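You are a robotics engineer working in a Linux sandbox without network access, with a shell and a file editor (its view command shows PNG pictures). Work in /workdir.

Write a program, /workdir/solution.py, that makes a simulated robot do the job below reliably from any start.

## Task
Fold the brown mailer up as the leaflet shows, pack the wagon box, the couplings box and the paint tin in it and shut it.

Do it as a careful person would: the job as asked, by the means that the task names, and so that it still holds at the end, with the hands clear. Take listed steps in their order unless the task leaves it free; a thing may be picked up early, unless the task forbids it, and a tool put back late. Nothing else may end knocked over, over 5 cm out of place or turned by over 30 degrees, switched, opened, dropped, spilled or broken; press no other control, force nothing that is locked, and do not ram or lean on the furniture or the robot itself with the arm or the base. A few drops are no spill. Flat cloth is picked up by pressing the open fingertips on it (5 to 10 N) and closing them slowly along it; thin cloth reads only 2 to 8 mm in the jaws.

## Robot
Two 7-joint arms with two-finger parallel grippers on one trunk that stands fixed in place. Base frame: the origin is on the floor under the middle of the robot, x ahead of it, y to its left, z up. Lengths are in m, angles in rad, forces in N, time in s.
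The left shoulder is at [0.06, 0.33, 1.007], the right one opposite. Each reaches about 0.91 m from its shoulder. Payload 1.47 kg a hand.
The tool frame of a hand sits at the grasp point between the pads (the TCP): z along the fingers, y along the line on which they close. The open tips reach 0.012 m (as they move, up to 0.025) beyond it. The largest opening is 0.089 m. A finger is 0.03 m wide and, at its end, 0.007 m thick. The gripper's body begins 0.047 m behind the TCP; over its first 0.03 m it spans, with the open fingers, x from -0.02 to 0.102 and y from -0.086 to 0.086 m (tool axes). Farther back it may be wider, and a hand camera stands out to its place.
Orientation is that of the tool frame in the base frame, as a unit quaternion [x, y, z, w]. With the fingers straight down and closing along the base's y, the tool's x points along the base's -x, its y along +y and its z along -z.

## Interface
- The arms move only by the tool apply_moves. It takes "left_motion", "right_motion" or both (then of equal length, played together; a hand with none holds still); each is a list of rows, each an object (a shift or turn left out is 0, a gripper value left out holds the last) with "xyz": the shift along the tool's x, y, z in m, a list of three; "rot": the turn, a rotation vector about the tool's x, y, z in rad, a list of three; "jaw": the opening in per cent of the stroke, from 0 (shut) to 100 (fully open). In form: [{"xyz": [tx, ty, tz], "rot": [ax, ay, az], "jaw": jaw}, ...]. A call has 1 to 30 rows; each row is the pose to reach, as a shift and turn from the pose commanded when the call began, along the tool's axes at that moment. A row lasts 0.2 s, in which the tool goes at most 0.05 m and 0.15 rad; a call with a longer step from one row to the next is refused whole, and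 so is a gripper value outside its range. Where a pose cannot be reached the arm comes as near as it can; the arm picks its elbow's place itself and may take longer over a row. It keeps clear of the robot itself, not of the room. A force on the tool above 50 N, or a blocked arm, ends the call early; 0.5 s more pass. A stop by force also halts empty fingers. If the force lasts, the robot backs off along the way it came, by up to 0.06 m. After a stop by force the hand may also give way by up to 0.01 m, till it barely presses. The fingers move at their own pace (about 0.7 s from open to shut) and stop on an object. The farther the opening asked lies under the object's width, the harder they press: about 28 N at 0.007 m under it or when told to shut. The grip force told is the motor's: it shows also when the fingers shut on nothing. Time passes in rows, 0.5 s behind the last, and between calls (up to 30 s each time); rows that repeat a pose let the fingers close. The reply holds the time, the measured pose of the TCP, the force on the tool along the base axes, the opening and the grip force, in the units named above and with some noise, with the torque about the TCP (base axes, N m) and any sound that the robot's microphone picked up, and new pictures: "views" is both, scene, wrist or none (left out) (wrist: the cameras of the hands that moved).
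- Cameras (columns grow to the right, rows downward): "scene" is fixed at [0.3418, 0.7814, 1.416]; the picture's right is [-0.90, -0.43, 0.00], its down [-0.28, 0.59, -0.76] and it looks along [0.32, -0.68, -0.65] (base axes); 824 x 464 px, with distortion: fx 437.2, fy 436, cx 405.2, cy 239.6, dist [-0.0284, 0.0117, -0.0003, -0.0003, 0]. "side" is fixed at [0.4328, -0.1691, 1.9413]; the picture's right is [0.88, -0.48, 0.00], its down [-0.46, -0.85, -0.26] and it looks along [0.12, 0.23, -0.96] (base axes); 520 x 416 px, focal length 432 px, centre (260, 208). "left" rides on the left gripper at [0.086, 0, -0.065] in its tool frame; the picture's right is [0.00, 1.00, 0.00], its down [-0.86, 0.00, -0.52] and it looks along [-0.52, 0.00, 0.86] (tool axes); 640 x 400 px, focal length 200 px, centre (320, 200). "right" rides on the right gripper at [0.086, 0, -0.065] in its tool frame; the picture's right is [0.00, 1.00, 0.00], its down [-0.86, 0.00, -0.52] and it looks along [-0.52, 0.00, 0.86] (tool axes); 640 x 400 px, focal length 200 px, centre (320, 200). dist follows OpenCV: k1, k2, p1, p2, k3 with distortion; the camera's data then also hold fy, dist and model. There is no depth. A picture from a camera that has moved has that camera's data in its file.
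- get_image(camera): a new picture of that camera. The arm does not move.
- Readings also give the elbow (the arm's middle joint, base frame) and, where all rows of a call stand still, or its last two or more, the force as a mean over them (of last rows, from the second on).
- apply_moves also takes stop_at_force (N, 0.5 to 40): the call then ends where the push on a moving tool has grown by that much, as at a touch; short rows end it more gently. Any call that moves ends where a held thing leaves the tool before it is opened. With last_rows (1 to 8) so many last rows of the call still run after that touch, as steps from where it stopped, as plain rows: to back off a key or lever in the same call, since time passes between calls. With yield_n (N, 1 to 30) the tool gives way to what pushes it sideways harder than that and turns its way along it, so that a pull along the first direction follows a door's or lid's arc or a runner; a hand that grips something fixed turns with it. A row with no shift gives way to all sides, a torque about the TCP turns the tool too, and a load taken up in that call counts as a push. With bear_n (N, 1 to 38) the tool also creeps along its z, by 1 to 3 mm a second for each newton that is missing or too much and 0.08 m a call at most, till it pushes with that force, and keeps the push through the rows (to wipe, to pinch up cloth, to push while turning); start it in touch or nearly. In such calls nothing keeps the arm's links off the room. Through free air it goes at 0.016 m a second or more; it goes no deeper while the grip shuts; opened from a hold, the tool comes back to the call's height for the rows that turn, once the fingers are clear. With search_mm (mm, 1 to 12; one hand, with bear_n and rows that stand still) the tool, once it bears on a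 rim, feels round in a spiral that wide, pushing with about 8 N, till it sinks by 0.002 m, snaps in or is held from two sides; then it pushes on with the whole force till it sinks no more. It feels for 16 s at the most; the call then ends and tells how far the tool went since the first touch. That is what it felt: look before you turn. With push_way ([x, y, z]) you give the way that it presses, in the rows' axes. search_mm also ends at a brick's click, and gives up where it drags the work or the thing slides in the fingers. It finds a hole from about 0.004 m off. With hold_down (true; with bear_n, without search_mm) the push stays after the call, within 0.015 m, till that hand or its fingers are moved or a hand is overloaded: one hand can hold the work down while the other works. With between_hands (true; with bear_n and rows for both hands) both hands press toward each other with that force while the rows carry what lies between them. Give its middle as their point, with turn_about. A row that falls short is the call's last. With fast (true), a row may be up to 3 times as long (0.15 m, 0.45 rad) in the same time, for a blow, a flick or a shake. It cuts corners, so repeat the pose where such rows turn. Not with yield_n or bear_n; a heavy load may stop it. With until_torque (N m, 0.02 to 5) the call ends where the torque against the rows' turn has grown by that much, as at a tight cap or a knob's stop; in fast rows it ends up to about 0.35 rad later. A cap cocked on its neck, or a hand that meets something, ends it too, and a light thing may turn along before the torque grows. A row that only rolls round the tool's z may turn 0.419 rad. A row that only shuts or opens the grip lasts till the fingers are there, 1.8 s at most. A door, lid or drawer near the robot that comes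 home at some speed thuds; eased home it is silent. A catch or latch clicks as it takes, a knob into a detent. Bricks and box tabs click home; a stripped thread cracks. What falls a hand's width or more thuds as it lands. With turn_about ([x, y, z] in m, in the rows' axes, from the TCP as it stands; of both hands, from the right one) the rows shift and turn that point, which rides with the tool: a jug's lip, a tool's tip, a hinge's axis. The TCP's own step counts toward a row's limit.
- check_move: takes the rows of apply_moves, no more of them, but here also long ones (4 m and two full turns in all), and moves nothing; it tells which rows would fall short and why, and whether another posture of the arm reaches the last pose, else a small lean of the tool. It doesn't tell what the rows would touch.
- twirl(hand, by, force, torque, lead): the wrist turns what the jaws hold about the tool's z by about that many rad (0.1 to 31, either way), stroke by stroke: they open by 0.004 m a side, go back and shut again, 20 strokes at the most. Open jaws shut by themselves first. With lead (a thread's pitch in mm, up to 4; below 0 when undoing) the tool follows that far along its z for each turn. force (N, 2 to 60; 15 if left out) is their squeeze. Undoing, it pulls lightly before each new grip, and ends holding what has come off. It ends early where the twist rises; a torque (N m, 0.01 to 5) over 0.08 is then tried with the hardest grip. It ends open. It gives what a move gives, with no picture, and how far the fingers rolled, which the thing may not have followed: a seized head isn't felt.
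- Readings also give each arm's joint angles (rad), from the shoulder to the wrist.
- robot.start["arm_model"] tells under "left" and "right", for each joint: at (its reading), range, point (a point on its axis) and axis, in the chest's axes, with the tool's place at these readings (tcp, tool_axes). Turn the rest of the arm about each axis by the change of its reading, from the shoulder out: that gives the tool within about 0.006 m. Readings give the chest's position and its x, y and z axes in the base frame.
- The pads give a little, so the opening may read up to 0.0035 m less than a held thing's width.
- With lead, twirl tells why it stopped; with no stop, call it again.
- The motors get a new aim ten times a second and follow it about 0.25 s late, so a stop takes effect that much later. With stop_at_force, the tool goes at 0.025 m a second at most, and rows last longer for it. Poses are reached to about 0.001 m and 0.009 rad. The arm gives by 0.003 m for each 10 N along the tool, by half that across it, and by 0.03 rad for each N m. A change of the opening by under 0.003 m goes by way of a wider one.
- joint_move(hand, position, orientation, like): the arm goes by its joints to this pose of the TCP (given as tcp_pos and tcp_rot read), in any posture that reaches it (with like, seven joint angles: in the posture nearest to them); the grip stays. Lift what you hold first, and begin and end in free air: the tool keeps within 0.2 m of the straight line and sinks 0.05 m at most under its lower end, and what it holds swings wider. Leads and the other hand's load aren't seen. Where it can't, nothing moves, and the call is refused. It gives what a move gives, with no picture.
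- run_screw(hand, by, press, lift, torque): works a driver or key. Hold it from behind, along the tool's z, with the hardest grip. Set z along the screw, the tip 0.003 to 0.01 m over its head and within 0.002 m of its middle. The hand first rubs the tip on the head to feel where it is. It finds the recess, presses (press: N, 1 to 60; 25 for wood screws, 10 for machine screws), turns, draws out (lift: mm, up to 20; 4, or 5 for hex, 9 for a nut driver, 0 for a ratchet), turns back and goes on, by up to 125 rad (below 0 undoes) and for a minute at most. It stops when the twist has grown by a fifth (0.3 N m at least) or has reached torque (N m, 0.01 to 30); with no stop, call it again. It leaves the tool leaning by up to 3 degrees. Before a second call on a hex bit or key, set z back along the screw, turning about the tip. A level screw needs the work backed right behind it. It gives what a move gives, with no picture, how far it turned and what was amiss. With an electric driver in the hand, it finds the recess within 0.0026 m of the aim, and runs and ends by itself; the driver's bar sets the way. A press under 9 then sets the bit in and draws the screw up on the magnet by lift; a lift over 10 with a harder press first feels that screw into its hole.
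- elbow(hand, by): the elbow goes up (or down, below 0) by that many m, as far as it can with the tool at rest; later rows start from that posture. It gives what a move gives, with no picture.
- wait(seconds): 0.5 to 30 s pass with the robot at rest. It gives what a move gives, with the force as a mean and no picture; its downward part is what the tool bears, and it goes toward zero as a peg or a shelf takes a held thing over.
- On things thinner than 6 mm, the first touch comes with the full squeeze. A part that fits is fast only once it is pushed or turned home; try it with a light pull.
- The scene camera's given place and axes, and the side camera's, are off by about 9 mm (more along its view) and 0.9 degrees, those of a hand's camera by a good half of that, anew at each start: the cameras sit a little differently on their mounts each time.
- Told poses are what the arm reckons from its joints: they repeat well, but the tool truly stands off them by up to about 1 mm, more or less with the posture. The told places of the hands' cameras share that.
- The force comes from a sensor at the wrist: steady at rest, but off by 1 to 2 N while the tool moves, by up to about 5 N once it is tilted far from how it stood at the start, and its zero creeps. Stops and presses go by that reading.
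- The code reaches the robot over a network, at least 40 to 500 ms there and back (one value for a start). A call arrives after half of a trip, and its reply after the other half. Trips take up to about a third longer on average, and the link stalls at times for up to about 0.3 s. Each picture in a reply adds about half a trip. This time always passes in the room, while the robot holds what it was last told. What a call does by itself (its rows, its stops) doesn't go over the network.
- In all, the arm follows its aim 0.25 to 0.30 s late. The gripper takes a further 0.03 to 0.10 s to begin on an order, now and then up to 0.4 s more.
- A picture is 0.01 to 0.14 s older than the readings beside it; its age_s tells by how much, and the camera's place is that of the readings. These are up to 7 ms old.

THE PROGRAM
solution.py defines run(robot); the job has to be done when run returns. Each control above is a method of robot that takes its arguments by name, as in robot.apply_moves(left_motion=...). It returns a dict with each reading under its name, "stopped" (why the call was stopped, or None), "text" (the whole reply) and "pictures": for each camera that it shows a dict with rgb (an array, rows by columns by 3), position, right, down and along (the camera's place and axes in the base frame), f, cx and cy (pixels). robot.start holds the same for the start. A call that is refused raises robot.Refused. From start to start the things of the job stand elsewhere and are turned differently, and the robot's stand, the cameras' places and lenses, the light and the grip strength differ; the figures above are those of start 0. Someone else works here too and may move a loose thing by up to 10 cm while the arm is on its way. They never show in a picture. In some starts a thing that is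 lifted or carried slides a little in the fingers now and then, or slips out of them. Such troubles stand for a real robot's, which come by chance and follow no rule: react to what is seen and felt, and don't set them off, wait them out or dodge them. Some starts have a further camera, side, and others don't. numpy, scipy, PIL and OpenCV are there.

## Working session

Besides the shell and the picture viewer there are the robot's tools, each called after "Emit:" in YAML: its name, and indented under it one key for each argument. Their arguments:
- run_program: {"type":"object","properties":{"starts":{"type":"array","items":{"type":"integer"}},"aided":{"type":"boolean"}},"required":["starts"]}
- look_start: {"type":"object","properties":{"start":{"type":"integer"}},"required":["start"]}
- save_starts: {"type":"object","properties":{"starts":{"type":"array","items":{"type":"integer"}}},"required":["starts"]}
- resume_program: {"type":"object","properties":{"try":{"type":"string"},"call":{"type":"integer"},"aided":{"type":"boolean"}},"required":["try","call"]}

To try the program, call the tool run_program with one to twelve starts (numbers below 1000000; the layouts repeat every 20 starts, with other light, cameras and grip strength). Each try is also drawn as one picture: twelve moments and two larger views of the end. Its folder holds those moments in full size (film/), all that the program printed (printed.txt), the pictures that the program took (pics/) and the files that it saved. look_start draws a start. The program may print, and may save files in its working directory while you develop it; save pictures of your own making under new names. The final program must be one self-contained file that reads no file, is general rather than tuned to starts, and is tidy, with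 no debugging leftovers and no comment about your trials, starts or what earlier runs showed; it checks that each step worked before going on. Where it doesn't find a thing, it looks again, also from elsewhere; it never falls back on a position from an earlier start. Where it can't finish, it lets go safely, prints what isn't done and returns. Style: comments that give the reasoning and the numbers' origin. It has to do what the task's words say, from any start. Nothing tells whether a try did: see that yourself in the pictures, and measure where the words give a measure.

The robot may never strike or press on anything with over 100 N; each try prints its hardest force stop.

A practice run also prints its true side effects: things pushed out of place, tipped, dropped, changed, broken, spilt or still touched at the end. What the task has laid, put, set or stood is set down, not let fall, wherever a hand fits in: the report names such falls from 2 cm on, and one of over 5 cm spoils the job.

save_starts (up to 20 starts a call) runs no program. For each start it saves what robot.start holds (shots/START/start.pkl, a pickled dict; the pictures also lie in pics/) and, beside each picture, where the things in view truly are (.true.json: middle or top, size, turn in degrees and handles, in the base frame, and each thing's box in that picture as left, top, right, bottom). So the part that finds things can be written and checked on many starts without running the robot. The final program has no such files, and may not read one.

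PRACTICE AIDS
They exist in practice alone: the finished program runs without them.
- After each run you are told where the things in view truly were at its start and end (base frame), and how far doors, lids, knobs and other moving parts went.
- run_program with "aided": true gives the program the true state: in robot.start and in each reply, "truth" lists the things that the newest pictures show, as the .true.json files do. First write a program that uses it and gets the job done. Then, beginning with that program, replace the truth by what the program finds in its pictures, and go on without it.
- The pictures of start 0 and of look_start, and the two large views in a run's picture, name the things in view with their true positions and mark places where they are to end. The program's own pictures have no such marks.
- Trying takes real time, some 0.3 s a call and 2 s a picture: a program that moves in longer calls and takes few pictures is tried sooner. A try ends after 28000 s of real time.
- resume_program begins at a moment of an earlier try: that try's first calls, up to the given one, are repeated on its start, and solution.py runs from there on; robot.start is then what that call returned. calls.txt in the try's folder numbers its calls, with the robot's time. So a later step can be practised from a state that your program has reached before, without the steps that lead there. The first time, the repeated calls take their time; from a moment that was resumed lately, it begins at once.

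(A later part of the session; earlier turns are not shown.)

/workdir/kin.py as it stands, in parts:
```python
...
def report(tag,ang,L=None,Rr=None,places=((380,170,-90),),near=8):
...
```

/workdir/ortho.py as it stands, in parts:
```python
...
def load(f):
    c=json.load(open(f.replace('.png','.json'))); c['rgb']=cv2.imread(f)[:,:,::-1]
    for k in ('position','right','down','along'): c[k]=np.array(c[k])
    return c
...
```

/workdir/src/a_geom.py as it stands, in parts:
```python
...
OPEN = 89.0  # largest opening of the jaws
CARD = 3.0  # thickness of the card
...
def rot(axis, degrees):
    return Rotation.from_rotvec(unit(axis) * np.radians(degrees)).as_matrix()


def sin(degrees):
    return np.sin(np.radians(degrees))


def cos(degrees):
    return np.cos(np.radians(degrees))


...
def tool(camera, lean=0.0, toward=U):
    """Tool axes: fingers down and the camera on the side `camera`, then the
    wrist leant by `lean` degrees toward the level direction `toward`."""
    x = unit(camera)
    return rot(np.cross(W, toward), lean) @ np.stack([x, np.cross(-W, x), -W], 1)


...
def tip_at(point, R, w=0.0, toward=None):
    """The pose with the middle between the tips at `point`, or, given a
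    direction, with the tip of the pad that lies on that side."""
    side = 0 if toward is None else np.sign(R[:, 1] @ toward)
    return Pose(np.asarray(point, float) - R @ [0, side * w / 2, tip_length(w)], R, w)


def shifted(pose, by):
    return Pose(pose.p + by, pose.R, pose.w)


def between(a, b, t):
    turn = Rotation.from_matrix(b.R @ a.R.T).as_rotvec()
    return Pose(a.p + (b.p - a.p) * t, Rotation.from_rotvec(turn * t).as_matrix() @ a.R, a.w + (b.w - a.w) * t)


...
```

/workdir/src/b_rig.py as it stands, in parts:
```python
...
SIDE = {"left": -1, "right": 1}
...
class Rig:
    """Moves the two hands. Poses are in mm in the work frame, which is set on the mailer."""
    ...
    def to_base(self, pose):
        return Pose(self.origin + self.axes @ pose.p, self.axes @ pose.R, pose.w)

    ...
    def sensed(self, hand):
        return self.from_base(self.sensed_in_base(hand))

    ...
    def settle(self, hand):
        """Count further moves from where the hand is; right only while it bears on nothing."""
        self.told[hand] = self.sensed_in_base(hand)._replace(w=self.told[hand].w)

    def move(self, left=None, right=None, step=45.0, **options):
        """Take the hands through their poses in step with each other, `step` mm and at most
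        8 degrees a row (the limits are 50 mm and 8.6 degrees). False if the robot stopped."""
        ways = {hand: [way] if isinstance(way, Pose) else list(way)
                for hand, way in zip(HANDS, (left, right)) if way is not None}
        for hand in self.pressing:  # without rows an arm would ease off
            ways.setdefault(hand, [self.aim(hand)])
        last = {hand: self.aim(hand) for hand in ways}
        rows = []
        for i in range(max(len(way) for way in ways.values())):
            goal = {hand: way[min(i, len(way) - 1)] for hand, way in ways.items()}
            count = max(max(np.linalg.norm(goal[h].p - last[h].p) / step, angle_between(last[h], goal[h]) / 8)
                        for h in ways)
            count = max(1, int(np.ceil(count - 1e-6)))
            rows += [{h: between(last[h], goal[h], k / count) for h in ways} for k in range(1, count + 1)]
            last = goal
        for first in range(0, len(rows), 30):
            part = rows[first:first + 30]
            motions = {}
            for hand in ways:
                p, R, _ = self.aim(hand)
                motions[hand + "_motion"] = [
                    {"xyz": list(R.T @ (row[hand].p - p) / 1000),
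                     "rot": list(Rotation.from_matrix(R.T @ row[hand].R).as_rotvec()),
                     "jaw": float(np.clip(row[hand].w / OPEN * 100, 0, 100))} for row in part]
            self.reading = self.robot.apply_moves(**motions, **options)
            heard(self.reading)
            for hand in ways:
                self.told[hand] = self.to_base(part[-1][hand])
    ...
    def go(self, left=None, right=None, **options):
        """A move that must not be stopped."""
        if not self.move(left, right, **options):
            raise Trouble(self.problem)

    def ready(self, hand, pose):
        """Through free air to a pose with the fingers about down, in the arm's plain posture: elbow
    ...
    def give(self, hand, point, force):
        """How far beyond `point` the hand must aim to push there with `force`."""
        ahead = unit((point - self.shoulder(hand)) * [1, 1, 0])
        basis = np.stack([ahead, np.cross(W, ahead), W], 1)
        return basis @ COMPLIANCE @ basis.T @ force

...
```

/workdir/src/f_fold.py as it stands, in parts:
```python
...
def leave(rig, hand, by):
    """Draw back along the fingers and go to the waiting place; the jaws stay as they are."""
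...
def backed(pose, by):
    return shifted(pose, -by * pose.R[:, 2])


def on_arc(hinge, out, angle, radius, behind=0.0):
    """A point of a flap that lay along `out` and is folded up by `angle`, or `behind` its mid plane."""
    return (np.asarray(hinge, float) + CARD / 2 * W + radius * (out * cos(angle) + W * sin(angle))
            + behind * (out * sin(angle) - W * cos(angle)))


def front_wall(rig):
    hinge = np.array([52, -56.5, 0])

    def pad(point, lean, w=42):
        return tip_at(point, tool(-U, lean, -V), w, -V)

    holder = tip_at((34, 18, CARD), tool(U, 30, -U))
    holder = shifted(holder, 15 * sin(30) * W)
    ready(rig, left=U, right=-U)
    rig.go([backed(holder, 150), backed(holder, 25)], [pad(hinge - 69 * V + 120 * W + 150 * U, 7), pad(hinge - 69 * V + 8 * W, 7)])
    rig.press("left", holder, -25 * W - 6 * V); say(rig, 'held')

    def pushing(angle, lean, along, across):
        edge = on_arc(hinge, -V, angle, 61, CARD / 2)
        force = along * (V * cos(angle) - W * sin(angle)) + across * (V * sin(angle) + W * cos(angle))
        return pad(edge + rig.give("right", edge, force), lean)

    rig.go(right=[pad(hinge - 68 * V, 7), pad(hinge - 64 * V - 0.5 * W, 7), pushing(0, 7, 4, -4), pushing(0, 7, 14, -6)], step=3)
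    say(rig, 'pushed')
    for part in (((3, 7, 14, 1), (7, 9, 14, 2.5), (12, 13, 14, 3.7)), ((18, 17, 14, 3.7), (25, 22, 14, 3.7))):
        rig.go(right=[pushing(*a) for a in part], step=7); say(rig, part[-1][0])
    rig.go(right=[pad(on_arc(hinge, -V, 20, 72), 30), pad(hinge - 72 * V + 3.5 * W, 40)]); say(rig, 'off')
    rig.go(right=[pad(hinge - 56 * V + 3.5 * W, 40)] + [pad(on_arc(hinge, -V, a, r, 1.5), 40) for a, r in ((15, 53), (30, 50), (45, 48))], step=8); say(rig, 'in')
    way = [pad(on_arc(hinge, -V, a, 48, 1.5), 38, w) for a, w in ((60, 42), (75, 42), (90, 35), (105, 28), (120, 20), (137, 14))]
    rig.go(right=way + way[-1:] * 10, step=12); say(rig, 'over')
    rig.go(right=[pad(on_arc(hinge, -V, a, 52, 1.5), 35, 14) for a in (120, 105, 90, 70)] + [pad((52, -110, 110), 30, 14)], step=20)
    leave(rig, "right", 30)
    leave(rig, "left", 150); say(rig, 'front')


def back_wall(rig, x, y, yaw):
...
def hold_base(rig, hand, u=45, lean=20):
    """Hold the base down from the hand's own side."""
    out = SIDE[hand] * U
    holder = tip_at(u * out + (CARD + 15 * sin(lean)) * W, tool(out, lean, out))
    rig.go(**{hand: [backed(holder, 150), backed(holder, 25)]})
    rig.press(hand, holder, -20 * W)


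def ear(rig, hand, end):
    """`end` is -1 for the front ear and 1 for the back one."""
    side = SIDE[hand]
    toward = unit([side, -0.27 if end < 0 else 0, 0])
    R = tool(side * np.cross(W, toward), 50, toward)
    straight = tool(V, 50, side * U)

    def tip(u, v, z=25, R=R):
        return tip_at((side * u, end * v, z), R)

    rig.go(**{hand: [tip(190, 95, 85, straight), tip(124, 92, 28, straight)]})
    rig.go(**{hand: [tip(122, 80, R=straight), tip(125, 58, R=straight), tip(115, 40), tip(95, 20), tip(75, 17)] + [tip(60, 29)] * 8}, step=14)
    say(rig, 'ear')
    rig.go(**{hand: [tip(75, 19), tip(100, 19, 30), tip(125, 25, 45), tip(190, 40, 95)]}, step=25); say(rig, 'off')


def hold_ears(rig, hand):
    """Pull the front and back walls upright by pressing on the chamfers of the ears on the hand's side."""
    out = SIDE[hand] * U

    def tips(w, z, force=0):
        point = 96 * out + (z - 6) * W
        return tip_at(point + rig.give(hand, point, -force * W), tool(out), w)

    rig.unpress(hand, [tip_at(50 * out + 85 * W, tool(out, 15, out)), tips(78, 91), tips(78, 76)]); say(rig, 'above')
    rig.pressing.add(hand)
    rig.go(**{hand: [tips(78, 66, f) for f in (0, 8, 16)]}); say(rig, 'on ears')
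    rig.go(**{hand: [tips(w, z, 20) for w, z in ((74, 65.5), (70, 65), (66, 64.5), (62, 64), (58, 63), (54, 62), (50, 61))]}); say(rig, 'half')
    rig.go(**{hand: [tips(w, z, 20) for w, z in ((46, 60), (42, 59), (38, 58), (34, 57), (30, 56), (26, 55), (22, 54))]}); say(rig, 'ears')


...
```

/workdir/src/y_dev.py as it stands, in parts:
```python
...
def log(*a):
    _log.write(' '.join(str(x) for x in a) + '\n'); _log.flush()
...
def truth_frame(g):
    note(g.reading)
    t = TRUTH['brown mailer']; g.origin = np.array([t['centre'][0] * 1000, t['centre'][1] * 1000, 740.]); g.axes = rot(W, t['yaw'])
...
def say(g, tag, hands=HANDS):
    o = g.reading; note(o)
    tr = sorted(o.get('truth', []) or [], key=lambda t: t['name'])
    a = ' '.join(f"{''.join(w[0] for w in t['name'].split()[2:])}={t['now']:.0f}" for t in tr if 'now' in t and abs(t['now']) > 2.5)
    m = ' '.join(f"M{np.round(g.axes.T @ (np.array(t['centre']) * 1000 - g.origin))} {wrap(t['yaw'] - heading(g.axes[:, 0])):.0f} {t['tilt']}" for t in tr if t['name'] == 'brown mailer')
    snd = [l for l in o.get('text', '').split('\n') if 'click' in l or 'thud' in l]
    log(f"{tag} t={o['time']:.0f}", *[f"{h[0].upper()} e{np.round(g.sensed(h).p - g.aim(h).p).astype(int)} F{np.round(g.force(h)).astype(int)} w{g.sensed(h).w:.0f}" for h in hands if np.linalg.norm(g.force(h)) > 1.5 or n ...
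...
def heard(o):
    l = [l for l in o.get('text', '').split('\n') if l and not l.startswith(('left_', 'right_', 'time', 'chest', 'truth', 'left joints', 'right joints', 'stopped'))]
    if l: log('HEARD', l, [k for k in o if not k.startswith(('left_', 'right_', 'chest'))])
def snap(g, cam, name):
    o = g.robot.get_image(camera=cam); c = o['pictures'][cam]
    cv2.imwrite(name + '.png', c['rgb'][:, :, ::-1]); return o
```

View /workdir/start0/pics/000_scene.png

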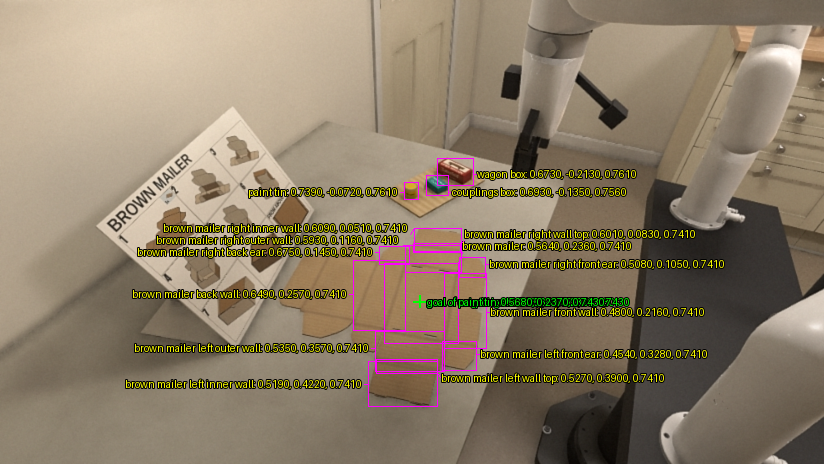

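```bash
cd /workdir && ./lg 027 | cut -c1-220; ./lg 035 7 | cut -c1-200; cat runs/035_start7/calls.txt | cut -c1-100 | head -60; ls runs/027_start4
```

```text
runs/027_start4
in t 43.1 F [-0.2 0] bw=0.1 fw=34.9 lbe=0.0 lfe=0.0 liw=-0.0 low=0.4 lwt=-0.0 l=-0.1 rbe=0.1 rfe=0.0 row=0.1 M[0 0 1] -63.0 0 
90 t 45.9 F [-2.6 0] bw=0.1 fw=89.1 lbe=0.0 lfe=0.0 low=0.4 lwt=-0.0 l=-0.1 rbe=0.1 rfe=0.0 row=0.1 rwt=-0.0 M[0 0 1] -63.0 0 
 rel t 48.1 F [-6.3 7.4] bw=0.1 fw=38.7 lbe=0.0 lfe=0.0 liw=-0.0 low=0.4 lwt=-0.0 l=-0.1 rbe=0.1 rfe=0.0 row=0.1 M[0 -1 1] -63.0 0 
90 t 50.5 F [-2.7 -1.3] bw=0.1 fw=89.3 lbe=0.0 lfe=0.0 low=0.4 lwt=-0.0 l=-0.1 rbe=0.1 rfe=0.0 row=0.1 rwt=-0.0 M[0 -1 1] -63.0 0 
 held t 71.5 F [-2 -1.3] bw=0.1 fw=89.8 lbe=0.0 lfe=0.0 low=0.4 lwt=-0.0 l=-0.1 rbe=0.1 rfe=0.0 row=0.1 rwt=-0.0 M[0 -1 1] -63.0 0 
 rel t 73.7 F [-6.5 7.9] bw=0.0 fw=39.2 lbe=0.0 lfe=0.0 liw=-0.0 low=0.4 lwt=-0.0 l=-0.1 rbe=0.1 rfe=0.0 row=0.1 M[0 -1 1] -63.0 0 
120 t 76.9 F [-2.4 1.4] bw=0.1 fw=118.7 lbe=0.0 lfe=0.0 low=0.4 lwt=-0.0 l=-0.1 rbe=0.1 rfe=0.0 row=0.1 rwt=-0.0 M[0 -1 1] -63.0 0 
 rel t 79.5 F [0.4 1.5] bw=0.0 fw=56.1 lbe=0.0 lfe=0.0 liw=-0.0 low=0.4 lwt=-0.0 l=-0.1 rbe=0.1 rfe=0.0 row=0.1 M[0 -1 1] -63.0 0 
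140 t 83.0 F [-5.1 4.9] bw=0.1 fw=137.7 lbe=0.0 lfe=-4.8 low=0.1 lwt=-0.0 l=-0.1 rbe=0.1 rfe=-4.8 row=0.0 rwt=-0.0 M[0 -1 1] -63.0 0 
 rel t 85.6 F [0.8 0.3] bw=0.0 fw=69.5 lbe=0.0 lfe=-1.0 low=0.1 lwt=-0.0 l=-0.1 rbe=0.1 rfe=-1.0 row=0.0 rwt=-0.0 M[0 -1 1] -63.0 0 
155 t 88.8 F [-15.1 16.3] bw=0.0 fw=146.9 lbe=0.0 lfe=-24.9 low=0.1 lwt=-0.0 l=-0.1 rbe=0.1 rfe=-24.9 row=0.0 rwt=-0.0 M[0 0 1] -63.0 0 
 rel t 91.5 F [0.7 0.7] bw=0.0 fw=81.2 lbe=0.0 lfe=-11.8 low=0.1 lwt=-0.0 l=-0.1 rbe=0.1 rfe=-11.8 row=0.0 rwt=-0.0 M[0 0 1] -63.0 0 
155 t 94.3 F [-12 13.9] bw=0.0 fw=148.2 lbe=0.0 lfe=-29.9 low=0.1 lwt=-0.0 l=-0.1 rbe=0.1 rfe=-29.9 row=0.0 rwt=-0.0 M[0 0 1] -63.0 0 
 held t 115.2 F [-6 6.6] bw=0.0 fw=153.0 lbe=0.0 lfe=-52.2 low=0.1 lwt=-0.0 l=-0.1 rbe=0.1 rfe=-52.2 row=0.0 rwt=-0.0 M[0 0 1] -63.0 0 
 rel t 117.8 F [1.3 0.8] bw=0.0 fw=91.5 lbe=0.0 lfe=-28.5 low=0.1 lwt=-0.0 l=-0.1 rbe=0.1 rfe=-28.5 row=0.0 rwt=-0.0 M[0 0 1] -63.0 0 
30s t=148 | bw=0.0 fw=91.5 lbe=0.0 lfe=-28.5 low=0.1 lwt=-0.0 l=-0.1 rbe=0.1 rfe=-28.5 row=0.0 rwt=-0.0 M[0 0 1] -63.0 0
14:24:37
runs/035_start7
held t=13 L e[-0.2 -0.3 0.9] F[-0.2 -0.3 -0.1] w89 R e[-1.6 4.1 11.7] F[0.5 -2.9 24.5] w0 | rwt=1 M[0 0 1] 0 0
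pushed t=15 L e[-1 4.5 3.1] F[-0.3 8.4 1.5] w89 R e[-1.9 3.9 11.7] F[0 -3.1 24.4] w0 | rwt=1 M[0 -1 2] 0 0
28 t=18 L e[-2.1 4.5 3.2] F[-1.9 6.7 3.4] w89 R e[-1.9 3.8 11.7] F[0.5 -2.4 23.8] w0 | bw=7 l=25 rwt=1 tf=8 M[0 -2 2] 1 0
off t=20 L e[-0.1 -0.8 0.8] F[0.2 -0.2 -0.1] w89 R e[-1.9 3.8 11.7] F[0.2 -2.8 24.1] w0 | l=7 rwt=1 tf=1 M[0 -2 2] 1 0
25 t=23 L e[0.5 -0.6 0.6] F[-0.2 0.4 -0.8] w89 R e[-1.9 3.8 11.7] F[0.5 -2.7 24.1] w0 | bw=12 l=21 rwt=1 tf=3 M[-1 -2 2] 1 0
90 t=26 L e[-0.6 -1 0.2] F[-0.5 0.9 0.2] w89 R e[-2 4 11.7] F[0.1 -2 23.6] w0 | bw=72 l=24 rwt=1 tf=4 M[-1 -2 2] 1 0
over t=30 L e[-0.7 -0.2 0.3] F[-0.1 0.2 0.7] w89 R e[-2 4 11.7] F[0.2 -2.6 24.3] w0 | bw=133 l=20 rwt=1 tf=3 M[-1 -2 2] 1 0
grip t=35 L e[0.1 -0.8 0.3] F[2.6 -0.4 0.3] w3 R e[-2 4.1 11.7] F[0.4 -2.3 24] w0 | bw=75 l=11 rwt=1 tf=4 M[-1 -2 2] 1 0
back t=37 L e[-0.5 -0.5 0.4] F[0.5 -0.2 0.7] w3 R e[0 -0.6 -0.5] F[-0.3 0.9 0.1] w0 | bw=75 l=11 rwt=1 tf=4 M[-2 1 2] 0 0
moved t=41 L e[0 -0.4 0.4] F[0.3 -0.1 0.3] w60 R e[0.7 0.1 0.1] F[-0.5 0.4 0.6] w0 | bw=70 l=11 rwt=1 tf=1 M[-1 -1 1] 0 0
END t=44 L e[1 -0.3 -0.1] F[0 0 0.4] w60 R e[0.7 0.1 0.1] F[-0.4 0.3 0.4] w0 | l=11 rwt=1 tf=1 M[-1 -1 1] 0 0
held t=55 L e[0.8 10.8 14.7] F[0.7 4.9 27.1] w0 R e[-0.6 0.3 0.8] F[0 -0.2 0.4] w42 | bw=70 l=11 rwt=1 M[0 0 1] 0 0
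pushed t=58 L e[0.8 10.7 14.7] F[0.3 5.6 26.1] w0 R e[-2.9 -8.6 1.8] F[1.7 -12 5.3] w45 | bw=70 l=11 rwt=1 M[0 0 1] 0 0
12 t=60 L e[0.8 10.8 14.7] F[0.4 6 26] w0 R e[-1.3 -8.9 -2.3] F[0.5 -11.6 -0.7] w44 | bw=70 fw=11 l=11 rwt=1 M[0 0 1] 0 0
25 t=61 L e[0.8 10.8 14.7] F[0.4 5.7 25.9] w0 R e[-1.7 -7.8 -0.6] F[0.5 -10.7 0.2] w44 | bw=70 fw=24 l=11 rwt=1 M[0 0 1] 0 0
off t=64 L e[0.8 10.8 14.7] F[0.5 5.2 26.2] w0 R e[-0.3 0.4 0.5] F[-0.4 0.3 1.3] w42 | bw=70 fw=6 l=11 rwt=1 M[0 0 1] 0 0
in t=66 L e[0.8 10.8 14.7] F[0.4 5 26.7] w0 R e[-0.6 -2.4 -1.8] F[0.9 -4.6 -1] w43 | bw=70 fw=43 l=11 rwt=1 M[0 0 1] 0 0
over t=71 L e[0.7 10.8 14.7] F[0.8 5.4 26.3] w0 R e[-0.8 -1.5 0.9] F[1.1 -3.8 3.6] w14 | bw=70 fw=136 lfe=-2 l=11 rfe=-2 rwt=1 M[0 0 1] 0 0
front t=75 L e[0.6 -1.1 -0.6] F[0.1 -0.4 -0.4] w0 R e[-0.6 1 0] F[0.2 0 -0.1] w14 | bw=70 fw=74 lfe=-1 l=10 rfe=-1 tf=1 M[0 -2 1] 0 0
END t=77 L e[0.9 -0.4 0.1] F[0.4 0.3 -0.1] w0 R e[0.3 -0.2 -0.5] F[0.5 -0.2 0.3] w0 | lfe=-1 rfe=-1 rwt=1 M[0 0 1] 0 0
ear t=95 L e[-0.1 -0.4 -0.8] F[-0.1 -0.8 0.3] w0 R e[-3.2 3.8 13.7] F[0.7 -0.7 19.7] w0 | bw=65 fw=74 lbe=147 lfe=-1 rfe=-1 rwt=1 M[0 0 1] 0 0
off t=98 L e[0.1 -0.3 -0.5] F[0.1 0 -0.3] w0 R e[-3.2 3.8 13.7] F[1.1 -0.8 19.6] w0 | bw=65 fw=74 l=10 rfe=-1 rwt=1 M[0 0 1] 0 0
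ear t=106 L e[-0.2 0 -1] F[-0.4 0.2 0.5] w0 R e[-3.2 3.8 13.7] F[0.7 -0.8 19.9] w0 | bw=65 fw=69 lbe=80 lfe=153 rfe=-1 rwt=1 M[0 0 1] 0 0
off t=109 L e[-0.5 -0.5 -1.3] F[0.1 -0.1 0] w0 R e[-3.2 3.8 13.7] F[1 -0.7 19.4] w0 | bw=65 fw=69 lfe=85 l=10 rfe=-1 rwt=1 M[0 0 1] 0 0
END t=113 L e[0.5 0 -0.5] F[0.5 -0.3 0] w0 R e[-0.2 0.2 -1] F[-0.2 0.1 0.4] w0 | lbe=80 lfe=85 rfe=-1 rwt=1 M[0 0 1] 0 0
ear t=131 L e[-1.2 4.6 8.9] F[-0.5 -0.8 18.6] w0 R e[0.5 -1.3 -0.2] F[-0.4 0 1.1] w0 | bw=65 fw=69 lbe=80 lfe=85 rbe=146 rfe=-1 rwt=1 M[0 0 1] 0 0
off t=134 L e[-1.2 4.6 8.9] F[-0.8 -1.2 19.2] w0 R e[0.5 -1 0.1] F[-0.3 0.6 0.7] w0 | bw=65 fw=69 lbe=80 lfe=85 l=10 rbe=80 rwt=1 M[0 0 1] 0 0
ear t=140 L e[-1.1 4.6 8.9] F[-0.5 -0.6 18.2] w0 R e[0.6 -0.8 0.4] F[-0.2 0.7 0.9] w0 | bw=65 fw=71 lbe=80 lfe=85 rbe=80 rfe=148 rwt=1 M[0 0 1] 0 0
off t=143 L e[-1.1 4.6 8.9] F[-1.1 -0.7 18.2] w0 R e[0.4 -0.3 0.7] F[-0.1 0.4 0.7] w0 | bw=65 fw=70 lbe=80 lfe=85 l=10 rfe=81 rwt=1 M[0 0 1] 0 0
END t=147 L e[-0.3 -1.5 -1.3] F[-0.1 0 0.1] w0 R e[0 0.1 0.4] F[-0.3 0.4 0.5] w0 | lbe=80 lfe=85 rbe=79 rfe=81 rwt=1 M[0 0 1] 0 0
TROUBLE the right hand fell short ['side_wall:361', 'go:166']
14:24:37
1 5.3 s apply_moves
2 8.6 s apply_moves
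3 9.9 s apply_moves
4 11.6 s apply_moves
5 12.7 s apply_moves
6 15.4 s apply_moves
7 18.4 s apply_moves
8 20.2 s apply_moves
9 23.0 s apply_moves
10 25.9 s apply_moves
11 30.4 s apply_moves
12 35.0 s apply_moves
13 37.3 s apply_moves
14 39.1 s apply_moves
15 41.0 s apply_moves
16 44.2 s apply_moves
17 47.5 s apply_moves
18 51.1 s apply_moves
19 52.3 s apply_moves
20 54.0 s apply_moves
21 55.2 s apply_moves
22 58.1 s apply_moves
23 59.6 s apply_moves
24 61.2 s apply_moves
25 63.5 s apply_moves
26 66.0 s apply_moves
27 70.7 s apply_moves
28 73.2 s apply_moves
29 75.2 s apply_moves
30 77.3 s apply_moves
31 83.0 s apply_moves
32 85.5 s apply_moves
33 86.7 s apply_moves
34 88.2 s apply_moves
35 90.3 s apply_moves
36 95.1 s apply_moves
37 97.8 s apply_moves
38 100.8 s apply_moves
39 106.3 s apply_moves
40 109.0 s apply_moves
41 110.6 s apply_moves
42 113.3 s apply_moves
43 117.6 s apply_moves
44 119.9 s apply_moves
45 121.2 s apply_moves
46 122.7 s apply_moves
47 123.9 s apply_moves
48 126.1 s apply_moves
49 130.9 s apply_moves
50 133.6 s apply_moves
51 135.8 s apply_moves
52 140.5 s apply_moves
53 143.2 s apply_moves
54 144.8 s apply_moves
55 147.3 s apply_moves
56 149.7 s apply_moves
57 152.0 s apply_moves
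58 153.1 s apply_moves
59 154.7 s apply_moves
60 155.8 s apply_moves
calls.txt
film
film.png
log.txt
printed.txt
solution.py
```

```bash
cd /workdir && cat chk.py && cat kin.py | head -60
```

```text
import sys,kin
from kin import report
exec(open('src/a_geom.py').read()); exec(open('src/f_fold.py').read())
P=((440,220,-90),)
h=tip_at((34,22,CARD),tool(U,30,-U)); h=shifted(h,7.5*W)
hinge=np.array([52,-56.5,0]); pad=lambda p,lean,w=OPEN: tip_at(p,tool(-U,lean,-V),w,-V)
A=dict(bw=76,l=10)
report('push',A,h,pad(hinge-61*V,7,42),P)
report('in',dict(A,fw=6),h,pad(hinge-72*V+3.5*W,40,42),P)
for a,w in ((45,42),(60,42),(75,42),(90,35),(105,28),(120,20),(138,14)): report(a,dict(A,fw=a),h,pad(on_arc(hinge,-V,a,48,1.5),38,w),P)
import numpy as np, pickle
from scipy.spatial.transform import Rotation as Rot
from scipy.spatial import cKDTree
import cv2
np.set_printoptions(precision=1,suppress=True,linewidth=200)
S0=pickle.load(open('/workdir/shots/4/start.pkl','rb'))
U,V,W=np.eye(3)
def unit(v): v=np.asarray(v,float); return v/np.linalg.norm(v)
def rot(axis,deg): return Rot.from_rotvec(unit(axis)*np.radians(deg)).as_matrix()
def axes(z,x):
    z=unit(z); x=np.asarray(x,float); x=unit(x-z*(x@z)); return np.stack([x,np.cross(z,x),z],1)
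def tip_len(w): return 59.1+np.sqrt(55**2-(w/2-9)**2)+61-150
def rod(a,t):
    K=np.array([[0,-a[2],a[1]],[a[2],0,-a[0]],[-a[1],a[0],0]]); return np.eye(3)+np.sin(t)*K+(1-np.cos(t))*K@K
class Arm:
    def __init__(s,h):
        m=S0['arm_model'][h]; s.h=h; s.q0=np.array(m['at']); s.lim=np.array(m['range'])
        s.P=np.array(m['point'])*1000+[0,0,1007]; s.A=np.array([unit(a) for a in m['axis']])
        s.p=np.array(m['tcp'])*1000+[0,0,1007]; s.R=Rot.from_matrix(np.array(m['tool_axes']).T).as_matrix()
    def fk(s,q):
        R=np.eye(3); t=np.zeros(3); P=[];A=[]
        for i in range(7):
            p=R@s.P[i]+t; a=R@s.A[i]; P.append(p); A.append(a)
            Q=rod(a,q[i]-s.q0[i]); R=Q@R; t=Q@(t-p)+p
        return R@s.p+t,R@s.R,np.array(P),np.array(A)
    def ik(s,p,R,q,n=40,pull=0.0):
        q=np.array(q,float)
        for it in range(n):
            x,Q,P,A=s.fk(q)
            e=np.r_[(p-x)/300,Rot.from_matrix(R@Q.T).as_rotvec()]
            J=np.vstack([np.cross(A,x-P).T/300,A.T])
            Ji=J.T@np.linalg.inv(J@J.T+1e-3*np.eye(6))
            g=np.zeros(7); g[2]=-q[2]*pull
            d=Ji@e+(np.eye(7)-Ji@J)@g
            q=q+d*min(1,0.3/(abs(d).max()+1e-9)); q[:6]=np.clip(q[:6],s.lim[:6,0],s.lim[:6,1])
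            if abs(e).max()<1e-4 and (it>8 or not pull): break
        x,Q,P,A=s.fk(q)
        return q,np.linalg.norm(p-x)+300*np.linalg.norm(Rot.from_matrix(R@Q.T).as_rotvec())
ARM={h:Arm(h) for h in ('left','right')}
def solve(h,p,R):
    a=ARM[h]; sg=1 if h=='right' else -1
    d=p-R[:,2]*250-a.P[0]
    q=np.array([sg*np.arctan2(d[1],d[0]),0,0,1.6,0,1.3,0.]); q[3]=a.q0[3]
    q,e=a.ik(p,R,q,80,0.3); q[6]=(q[6]+np.pi)%(2*np.pi)-np.pi
    return q,e
# ---- card
def outline():
    def arc(c,r,a0,a1): return [(c[0]+r*np.cos(a),c[1]+r*np.sin(a)) for a in np.radians(np.linspace(a0,a1,5))]
    P={}
    rect=lambda u0,u1,v0,v1:[(u0,v0),(u1,v0),(u1,v1),(u0,v1)]
    P['base']=(None,None,None,rect(-93.2,93.2,-56.5,56.5))
    P['fw']=('base',(0,-56.5),-U,rect(-90,90,-117.5,-56.5))
    P['bw']=('base',(0,56.5),U,rect(-90,90,56.5,117.5))
    P['l']=('bw',(0,117.5),U,rect(-82,82,117.5,227.1))
    P['tf']=('l',(0,227.1),U,[(-78.5,227.1),(78.5,227.1)]+arc((56.5,260),22,0,90)+arc((-56.5,260),22,90,180))
    for n,s in (('r',1),('l',-1)):
        m=lambda pts,t=1:[(s*u,t*v) for u,v in pts]
        ear=[(90,59.5),(139,59.5),(143,63),(143,102),(117,116),(90,116)]
        P[n+'fe']=('fw',(s*90,0),-s*V,m(ear,-1)); P[n+'be']=('bw',(s*90,0),-s*V,m(ear))
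        P[n+'ow']=('base',(s*93.2,0),-s*V,m(rect(93.2,154.2,-58,58)))
```

```bash
cd /workdir && sed -n 60,140p kin.py
```

```text
        P[n+'ow']=('base',(s*93.2,0),-s*V,m(rect(93.2,154.2,-58,58)))
        P[n+'wt']=(n+'ow',(s*154.2,0),-s*V,m(rect(154.2,161.3,-54,54)))
        P[n+'iw']=(n+'wt',(s*161.3,0),-s*V,m([(161.3,-54),(221,-51.5),(221,51.5),(161.3,54)]))
        P[n+'lw']=('l',(s*82,0),-s*V,m([(82,121),(100,126),(115,141),(134.5,168),(134.5,204),(82,221)]))
    return P
PANELS=outline()
def card(ang):
    T={}
    for n,(par,piv,ax,pts) in PANELS.items():
        if par is None: T[n]=(np.eye(3),np.zeros(3)); continue
        R,t=T[par]; Q=rot(ax,ang.get(n,0)); c=np.array([*piv,1.5]); T[n]=(R@Q,R@(c-Q@c)+t)
    return T
def panel_pts(n,T): R,t=T[n]; return np.c_[np.array(PANELS[n][3]),np.full(len(PANELS[n][3]),1.5)]@R.T+t
def dist_panel(X,n,T):
    R,t=T[n]; L=(X-t)@R; poly=np.array(PANELS[n][3],float)
    a=poly; b=np.roll(poly,-1,0); e=b-a
    d=L[:,None,:2]-a; k=np.clip((d*e).sum(-1)/(e*e).sum(-1),0,1)
    dd=np.linalg.norm(d-k[...,None]*e,axis=-1).min(1)
    cr=e[:,0]*d[...,1]-e[:,1]*d[...,0]; ins=(cr>=0).all(1)|(cr<=0).all(1)
    dd[ins]=0
    return np.hypot(dd,np.maximum(abs(L[:,2]-1.5)-1.5,0))
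# ---- hand: convex parts in the tool frame (mm, TCP origin)
def hand_parts(w):
    t=tip_len(w); parts={}
    for s,n in ((1,'f+'),(-1,'f-')):
        y=w/2
        parts[n]=[(x,s*(y+a),t+b) for x in (-15,15) for a,b in ((0,0),(5.5,0),(10,-30),(14,-42),(0,-42))]
        parts['k'+n[1]]=[(x,s*a,b) for x in (-15,15) for a,b in ((y,t-42),(y+14,t-40),(y+35,t-57),(y+38,t-68),(45,-95),(12,-90))]
    parts['palm']=[(x*a,y*b,z) for x in (-1,1) for y in (-1,1) for a,b,z in ((20,35,-47),(25,50,-62),(30,52,-90))]
    cyl=lambda r,z:[(r*np.cos(a),r*np.sin(a),z) for a in np.arange(12)*np.pi/6]
    parts['body']=[(x*30,y*52,-90) for x in (-1,1) for y in (-1,1)]+cyl(38,-125)+cyl(38,-150)
    parts['wrist']=cyl(42,-150)+cyl(46,-285)
    parts['box']=[(x,y,z) for x in (-60,-28) for y in (-22,22) for z in (-128,-85)]
    parts['cam']=[(x,y,z) for x in (70,102) for y in (-22,22) for z in (-82,-50)]
    parts['arm']=[(x,y,z) for y in (-8,8) for x,z in ((75,-78),(88,-78),(30,-135),(30,-150))]
    return {k:np.array(v,float) for k,v in parts.items()}
from scipy.spatial import ConvexHull
from functools import lru_cache
@lru_cache(None)
def hand_cloud(w):
    out={}
    for k,v in hand_parts(w).items():
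        pts=[]
        for tri in ConvexHull(v).simplices:
            a,b,c=v[tri]; n=int(max(np.linalg.norm(a-b),np.linalg.norm(a-c),np.linalg.norm(b-c))/(3 if k[0]=='f' else 6))+1
            i,j=np.meshgrid(np.arange(n+1),np.arange(n+1)); m=i+j<=n
            pts.append(a+np.outer(i[m],b-a)/n+np.outer(j[m],c-a)/n)
        p=np.vstack(pts); _,ix=np.unique(np.round(p/(2 if k[0]=='f' else 4)),axis=0,return_index=True); out[k]=np.vstack([p[ix],v])
    return out
def cloud(pose):
    p,R,w=pose; return {k:v@R.T+p for k,v in hand_cloud(int(round(w))).items()}
def report(tag,ang,L=None,Rr=None,places=((380,170,-90),),near=8):
    T=card(ang); out=[]; C={}
    for h,pose in (('left',L),('right',Rr)):
        if pose is None: continue
        c=C[h]=cloud(pose); s=h[0].upper()+':'
        for k,X in c.items():
            if X[:,2].min()<near and k[0]!='f': s+=f' {k}/table {X[:,2].min():.0f}'
            for n in PANELS:
                d=dist_panel(X,n,T).min()
                if d<near and not(n=='base' and k[0]=='f'): s+=f' {k}/{n} {d:.0f}'
        for x,y,yaw in places:
            A=rot(W,yaw); q,e=solve(h,A@pose[0]+[x,y,740],A@pose[1])
            s+=f' [j7 {q[6]:.1f} j6 {q[5]:.1f} j5 {q[4]:.1f} j4 {q[3]:.1f}'+(f' MISS {e:.0f}' if e>1 else '')+']'
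        out.append(s)
    if len(C)==2:
        best=min((cKDTree(a).query(b)[0].min(),ka,kb) for ka,a in C['left'].items() for kb,b in C['right'].items() if np.linalg.norm(a.mean(0)-b.mean(0))<220) if np.linalg.norm(L[0]-Rr[0])<200 else (99,'','')
        out.append(f'hands {best[0]:.0f} {best[1]}/{best[2]}')
    print(tag,*out,sep='\n    ')
def draw(frames,name='pics/t.png',S=1.25):
    rows=[]
    for tag,ang,L,Rr in frames:
        T=card(ang); tiles=[]
        for (a,b,d,o) in ((U,V,W,(270,300)),(U,W,-V,(270,340)),(V,W,U,(240,340))):
            im=np.full((int(480/S),int(540/S),3),255,np.uint8); items=[]
            pr=lambda X:np.int32(np.c_[o[0]+X@a,o[1]-X@b]/S*16)
            for n in PANELS: X=panel_pts(n,T); items.append((X.mean(0)@d,pr(X),(60,120,190)))
            for pose,col in ((L,(0,160,0)),(Rr,(220,0,0))):
                if pose is None: continue
                for k,v in hand_parts(pose[2]).items():
                    X=v@pose[1].T+pose[0]; items.append((X.mean(0)@d,cv2.convexHull(pr(X))[:,0],col))
```

```bash
cd /workdir && cat > chk.py <<'E'
import sys,kin
from kin import report
exec(open('src/a_geom.py').read()); exec(open('src/f_fold.py').read())
P=((440,220,-90),)
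h=tip_at((34,20,CARD),tool(U,30,-U)); h=shifted(h,7.5*W)
hinge=np.array([52,-56.5,0]); pad=lambda p,lean,w=OPEN: tip_at(p,tool(-U,lean,-V),w,-V)
A=dict(bw=70,l=10)
for a,w in ((120,20),(138,14),(148,14),(160,14)): report(a,dict(A,fw=a,lfe=-(a-135)*2.5*(a>135),rfe=-(a-135)*2.5*(a>135)),h,pad(on_arc(hinge,-V,a,48,1.5),38,w),P)
def eg(th,w,up=0):
    Q=rot(U,th-90); c=np.array([90,56.5,1.5])
    return backed(tip_at(c+Q@[0,-29,33],Q@tool(-V,30,-V),w),up)
E=dict(fw=91,l=10,lfe=85,rfe=82,lbe=80,rbe=80)
report('e up',dict(E,bw=66),None,eg(66,36,50),P)
report('e0',dict(E,bw=66),None,eg(66,36),P)
report('e1',dict(E,bw=90,rbe=90),None,eg(90,3),P)
R = tool(-U, 25, -V); hinge = np.array([-45, 56.5, 61])
for a in (112,90,50,25): report(('lid',a),dict(E,bw=90,rbe=90,l=min(10,a-90),low=30),tip_at(on_arc(hinge, V, a, 92, -6), R),eg(90,3),P)
out=-U
def axes(lean, tilt=0): return rot(np.cross(W, out), lean) @ tool(V, tilt, -V)
def pad(u, z, lean, w=OPEN, tilt=0): return tip_at(u * out + z * W - tilt / 5 * V, axes(lean, tilt), w, out)
for p in ((96, 42, 50, 60, 10),(95.5, 37, 35, 58, 20), (95.5, 34, 22, 54, 20), (95.5, 28, 10, 48, 20), (95.5, 22, 3, 42, 18), (95.5, 12, 0, 14, 15)):
    report(p,dict(E,bw=90,rbe=90,lbe=90,lfe=90,l=-25,low=90,lwt=90,liw=0 if p[3]>50 else 60),pad(*p),eg(90,3),P)
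E
python3 chk.py
```

```text
120
    L: [j7 -2.3 j6 0.6 j5 1.0 j4 2.4]
    R: f+/fw 7 f-/fw 0 [j7 0.4 j6 0.7 j5 -1.0 j4 1.9]
    hands 17 k+/f+
138
    L: k+/fw 6 [j7 -2.3 j6 0.6 j5 1.0 j4 2.4]
    R: f+/fw 1 f-/fw 0 [j7 0.4 j6 0.6 j5 -1.0 j4 1.9]
    hands 13 body/cam
148
    L: [j7 -2.3 j6 0.6 j5 1.0 j4 2.4]
    R: f+/fw 2 f-/fw 0 [j7 0.4 j6 0.6 j5 -1.1 j4 1.9]
    hands 8 body/cam
160
    L: [j7 -2.3 j6 0.6 j5 1.0 j4 2.4]
    R: f+/fw 4 f-/fw 0 [j7 0.4 j6 0.6 j5 -1.1 j4 1.9]
    hands 3 body/cam
e up
    R: [j7 -2.2 j6 0.9 j5 -0.2 j4 1.6]
e0
    R: f-/rbe 7 [j7 -2.2 j6 0.8 j5 -0.2 j4 1.6]
e1
    R: f+/rbe 0 f-/rfe 6 f-/rbe 0 [j7 -1.4 j6 0.5 j5 -0.9 j4 1.9]
('lid', 112)
    L: k+/tf 4 [j7 1.8 j6 0.3 j5 -0.0 j4 2.8]
    R: f+/rbe 0 f-/rfe 6 f-/rbe 0 [j7 -1.4 j6 0.5 j5 -0.9 j4 1.9]
    hands 39 box/wrist
('lid', 90)
    L: f+/l 0 f+/tf 3 k+/tf 0 f-/l 5 palm/tf 8 [j7 1.8 j6 0.3 j5 -0.1 j4 2.7]
    R: f+/rbe 0 f-/rfe 6 f-/rbe 0 [j7 -1.4 j6 0.5 j5 -0.9 j4 1.9]
    hands 59 box/wrist
('lid', 50)
    L: f+/l 2 f-/l 5 [j7 1.9 j6 0.3 j5 -0.2 j4 2.5]
    R: f+/rbe 0 f-/rfe 6 f-/rbe 0 [j7 -1.4 j6 0.5 j5 -0.9 j4 1.9]
    hands 74 box/box
('lid', 25)
    L: f+/l 5 f-/l 5 [j7 1.9 j6 0.2 j5 -0.2 j4 2.4]
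    R: f+/rbe 0 f-/rfe 6 f-/rbe 0 [j7 -1.4 j6 0.5 j5 -0.9 j4 1.9]
    hands 79 box/box
(96, 42, 50, 60, 10)
    L: f-/lfe 3 f-/lbe 6 f-/low 0 cam/llw 1 [j7 -1.1 j6 1.0 j5 1.1 j4 2.5]
    R: f+/rbe 0 f-/rfe 6 f-/rbe 0 [j7 -1.4 j6 0.5 j5 -0.9 j4 1.9]
    hands 93 f+/palm
(95.5, 37, 35, 58, 20)
    L: f+/liw 2 f-/lfe 1 f-/lbe 5 f-/low 0 [j7 -1.2 j6 0.6 j5 1.3 j4 2.7]
    R: f+/rbe 0 f-/rfe 6 f-/rbe 0 [j7 -1.4 j6 0.5 j5 -0.9 j4 1.9]
    hands 85 k+/body
(95.5, 34, 22, 54, 20)
    L: f+/liw 0 f-/lfe 2 f-/lbe 5 f-/low 0 [j7 -1.1 j6 0.3 j5 1.3 j4 2.7]
    R: f+/rbe 0 f-/rfe 6 f-/rbe 0 [j7 -1.4 j6 0.5 j5 -0.9 j4 1.9]
    hands 70 k+/palm
(95.5, 28, 10, 48, 20)
    L: f-/lfe 3 f-/lbe 4 f-/low 0 f-/lwt 8 k-/low 7 [j7 -1.0 j6 0.1 j5 1.2 j4 2.8]
    R: f+/rbe 0 f-/rfe 6 f-/rbe 0 [j7 -1.4 j6 0.5 j5 -0.9 j4 1.9]
    hands 60 k+/palm
(95.5, 22, 3, 42, 18)
    L: f+/liw 5 f-/lfe 4 f-/lbe 4 f-/low 1 f-/lwt 4 k-/lfe 6 k-/low 2 k-/lwt 4 [j7 -0.2 j6 -0.0 j5 0.4 j4 2.9]
    R: f+/rbe 0 f-/rfe 6 f-/rbe 0 [j7 -1.4 j6 0.5 j5 -0.9 j4 1.9]
    hands 60 k+/palm
(95.5, 12, 0, 14, 15)
    L: f+/lfe 7 f+/lbe 7 f+/lwt 6 f+/liw 0 k+/lfe 7 k+/lwt 5 k+/liw 0 f-/lfe 4 f-/lbe 4 f-/low 1 f-/lwt 5 k-/lfe 4 k-/low 1 k-/lwt 3 cam/l 1 cam/llw 1 [j7 0.2 j6 0.0 j5 -0.2 j4 2.8]
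    R: f+/rbe 0 f-/rfe 6 f-/rbe 0 [j7 -1.4 j6 0.5 j5 -0.9 j4 1.9]
    hands 75 palm/body
```

```bash
cd /workdir && python3 - <<'E'
import re
s=open('src/b_rig.py').read()
old=s[s.index("        for first in range(0, len(rows), 30):"):s.index("            for hand in ways:\n                # No push")]
new='''        while rows:
            part, rows = rows[:30], rows[30:]
            motions = {}
            for hand in ways:
                p, R, _ = self.aim(hand)
                motions[hand + "_motion"] = [
                    {"xyz": list(R.T @ (row[hand].p - p) / 1000),
                     "rot": list(Rotation.from_matrix(R.T @ row[hand].R).as_rotvec()),
                     "jaw": float(np.clip(row[hand].w / OPEN * 100, 0, 100))} for row in part]
            self.reading = self.robot.apply_moves(**motions, **options)
            heard(self.reading)
            for hand in ways:
                self.told[hand] = self.to_base(part[-1][hand])
            stop = self.reading["stopped"]
            if stop:
                for hand in ways:
                    self.settle(hand)
                self.problem = stop
                # Card that slides out from between the fingers is reported like a dropped load.
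                row = re.search(r"row (\\d+)", stop)
                if carrying or "left the tool" not in stop or not row or retries == 3:
                    return False
                log('RESUME', stop)
                retries += 1
                rest = part[max(int(row.group(1)) - 2, 0):] + rows
                rows = [{h: between(self.aim(h), rest[0][h], 0.5)._replace(w=rest[0][h].w) for h in ways}] + rest
                continue
'''
s=s.replace(old,new).replace("step=45.0, **options):\n        \"\"\"Take","step=45.0, carrying=False, **options):\n        \"\"\"Take").replace("        rows = []\n","        rows, retries = [], 0\n")
open('src/b_rig.py','w').write(s)
a=open('src/a_geom.py').read()
open('src/a_geom.py','w').write('import re\n'+a)
s=open('src/f_fold.py').read()
s=s.replace('''    rig.go(right=way + way[-1:] * 10, step=12); say(rig, 'over')
    rig.go(right=[pad(on_arc(hinge, -V, a, 52, 1.5), 35, 14) for a in (120, 105, 90, 70)] + [pad((52, -110, 110), 30, 14)], step=20)
''','''    rig.go(right=way, step=12); say(rig, 'over')
    rig.pressing.add("right")
    goal = pad(on_arc(hinge, -V, deepest, 48, 1.5), 45, 14)
    inward = V * sin(deepest) + W * cos(deepest)
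    aim = goal
    for _ in range(6):
        rig.go(right=[aim] * 6, step=5); say(rig, 'deep')
        missing = (goal.p - rig.sensed("right").p) @ inward
        if missing < 1.5:
            break
        aim = shifted(goal, inward * min((aim.p - goal.p) @ inward + missing, 14))
    rig.pressing.discard("right")
    rig.go(right=[pad(on_arc(hinge, -V, a, 52, 1.5), 38, 14) for a in (135, 120, 105, 90, 70)] + [pad((52, -110, 110), 30, 14)], step=20)
''').replace("def front_wall(rig):","def front_wall(rig, deepest=157):").replace("holder = tip_at((34, 18, CARD)","holder = tip_at((34, 20, CARD)")
s=s.replace('''[tip(190, 95, 85, straight), tip(124, 92, 28, straight)]''','''[tip(190, 100, 85, straight), tip(124, 100, 28, straight)]''')
old=s[s.index("def hold_ears"):]
new='''def ear_grip(angle, w):
    """The right hand on the right back ear, the back wall standing at `angle`."""
    turn = rot(U, angle - 90)
    return tip_at([90, 56.5, CARD / 2] + turn @ [0, -29, 33], turn @ tool(-V, 30, -V), w)


def hold_back_wall(rig, angle):
    leave(rig, "right", 150)
    ready(rig, right=-V)
    start = ear_grip(angle, 44)
    rig.go(right=[shifted(backed(start, 70), 60 * U - 20 * V), backed(start, 50), start]); say(rig, 'at ear')
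    rig.go(right=[start._replace(w=20)] + [start._replace(w=0)] * 3); say(rig, 'grip'); log(rig.sensed('right').w)
    rig.pressing.add("right")
    rig.go(right=[ear_grip(a, 0) for a in np.linspace(angle, 86, 5)]); say(rig, 'pulled')


def side_axes(hand, lean, tilt=0):
    return rot(np.cross(W, SIDE[hand] * U), lean) @ tool(V if hand == "left" else -V, tilt, -V)


def side_pad(hand, u, z, lean, w=OPEN, tilt=0):
    out = SIDE[hand] * U
    return tip_at(u * out + z * W - tilt / 5 * V, side_axes(hand, lean, tilt), w, out)


def curl_side(rig, hand):
    def way(*points):
        return {hand: [side_pad(hand, *p) for p in points]}

    rig.go(**way((231, 40, 3.5), (231, 8, 3.5)))
    rig.go(**way((230, 0, 3.5), (224, -0.5, 3.5), (219, -2, 3.5), (213, -3, 3.5)), step=3); say(rig, 'pushed')
    rig.go(**way((213, 0, 4), (213, 6, 8), (212, 14, 15), (210, 22, 22), (207, 30, 30), (203, 38, 35), (198, 46, 38), (191, 55, 40)), step=10)
    rig.go(**way((178, 72, 40), (162, 87, 40), (140, 100, 40), (118, 107, 40)), step=15); say(rig, 'curl')
    rig.go(**way((160, 95, 40), (200, 70, 40), (240, 55, 40))); say(rig, 'off')


def side_wall(rig, hand, first):
    out = SIDE[hand] * U
    hinge = 93.2 * out

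    def pad(*point):
        return side_pad(hand, *point)

    def upper(angle, radius, lean, w):
        return tip_at(on_arc(hinge, out, angle, radius), side_axes(hand, lean), w, -out)

    rig.go(**{hand: [upper(*p) for p in ((35, 185, 42, 0), (6, 145, 42, 0))]})
    rig.go(**{hand: [upper(*p) for p in ((7, 125, 42, 0), (15, 122, 42, 0), (30, 118, 45, 0), (45, 112, 48, 0), (60, 104, 50, 0), (75, 98, 50, 20))]}, step=18); say(rig, 'raise')
    if first:
        upright = ear_grip(91, 0)
        rig.go(right=[upright, shifted(upright, rig.give("right", upright.p, -12 * W))], step=3); say(rig, 'upright')
    rig.go(**{hand: [upper(*p) for p in ((90, 95, 50, 40), (102, 94, 50, 55))] + [pad(96, 42, 50, 60, 10)]}, step=14); say(rig, 'up')
    rig.go(**{hand: [pad(*p) for p in ((95.5, 37, 35, 58, 18), (95.5, 34, 22, 54, 18), (95.5, 28, 10, 48, 18))]}, step=5); say(rig, 'mid')
    rig.go(**{hand: [pad(*p) for p in ((95.5, 22, 3, 42, 17), (95.5, 16, 0, 36, 15), (95.5, 13, 0, 28, 15), (95.5, 12, 0, 20, 15), (95.5, 12, 0, 14, 15))]}, step=5); say(rig, 'low')
    shut = pad(95, 13, 0, 10, 15)._replace(w=0)
    rig.go(**{hand: [shut] * 4}); say(rig, 'pinch'); log(rig.sensed(hand).w)
    rig.go(**{hand: [shut._replace(w=30)] * 3}); say(rig, 'open')
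    top = tip_at(88 * out - 5 * V + 68 * W, side_axes(hand, 0, 15))
    rig.go(**{hand: [backed(shut._replace(w=30), 70)] * 2 + [backed(top, 14)] * 2})
    rig.go(**{hand: [top, shifted(top, rig.give(hand, top.p, -22 * W))]}, step=3); say(rig, 'seat')
    rig.go(**{hand: backed(top, 30)})
    leave(rig, hand, 30); say(rig, 'away')


def lid_back(rig):
    R = tool(-U, 20, -V)
    hinge = np.array([-45, 56.5, 61])
    way = [tip_at(on_arc(hinge, V, a, 92, -6), R) for a in (115, 90, 70, 50, 32, 20, 20, 20)]
    rig.go(left=[tip_at((-200, 15, 170), R), way[0]])
    rig.go(left=way, step=25); say(rig, 'lid back')
    rig.go(left=[way[2], way[1], tip_at((-200, 15, 200), R)]); say(rig, 'off')
'''
s=s.replace(old,new)
open('src/f_fold.py','w').write(s)
E
cat > exp.py <<'E'
@guarded
def run(g):
    g=rig=Rig(g); truth_frame(g)
    back_wall(g,440,220,-90); snap(g,'scene','a'); truth_frame(g)
    front_wall(g); g.reading['truth']=snap(g,'scene','b')['truth']; truth_frame(g); log('== front done')
    ready(g,left=-U,right=V); hold_base(g,'left'); ear(g,'right',1); ear(g,'right',-1); leave(g,'right',30); leave(g,'left',150)
    g.reading['truth']=snap(g,'scene','c')['truth']; truth_frame(g); log('== right ears')
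    ready(g,left=V,right=U); hold_base(g,'right',30,15); ear(g,'left',1); ear(g,'left',-1); leave(g,'left',30); say(g,'== left ears')
    ready(g,left=V); curl_side(g,'left'); leave(g,'left',10)
    leave(g,'right',150); g.reading['truth']=snap(g,'scene','d')['truth']; truth_frame(g); say(g,'== curled')
E
sed -i 's/^    leave(rig, "right", 150)\n    ready(rig, right=-V)//' src/f_fold.py; python3 - <<'E'
s=open('/workdir/src/f_fold.py').read()
s=s.replace('''    leave(rig, "right", 150)
    ready(rig, right=-V)''','''    ready(rig, right=-V)''')
open('/workdir/src/f_fold.py','w').write(s)
E
./mk
```

```text
built
15:02:50
```

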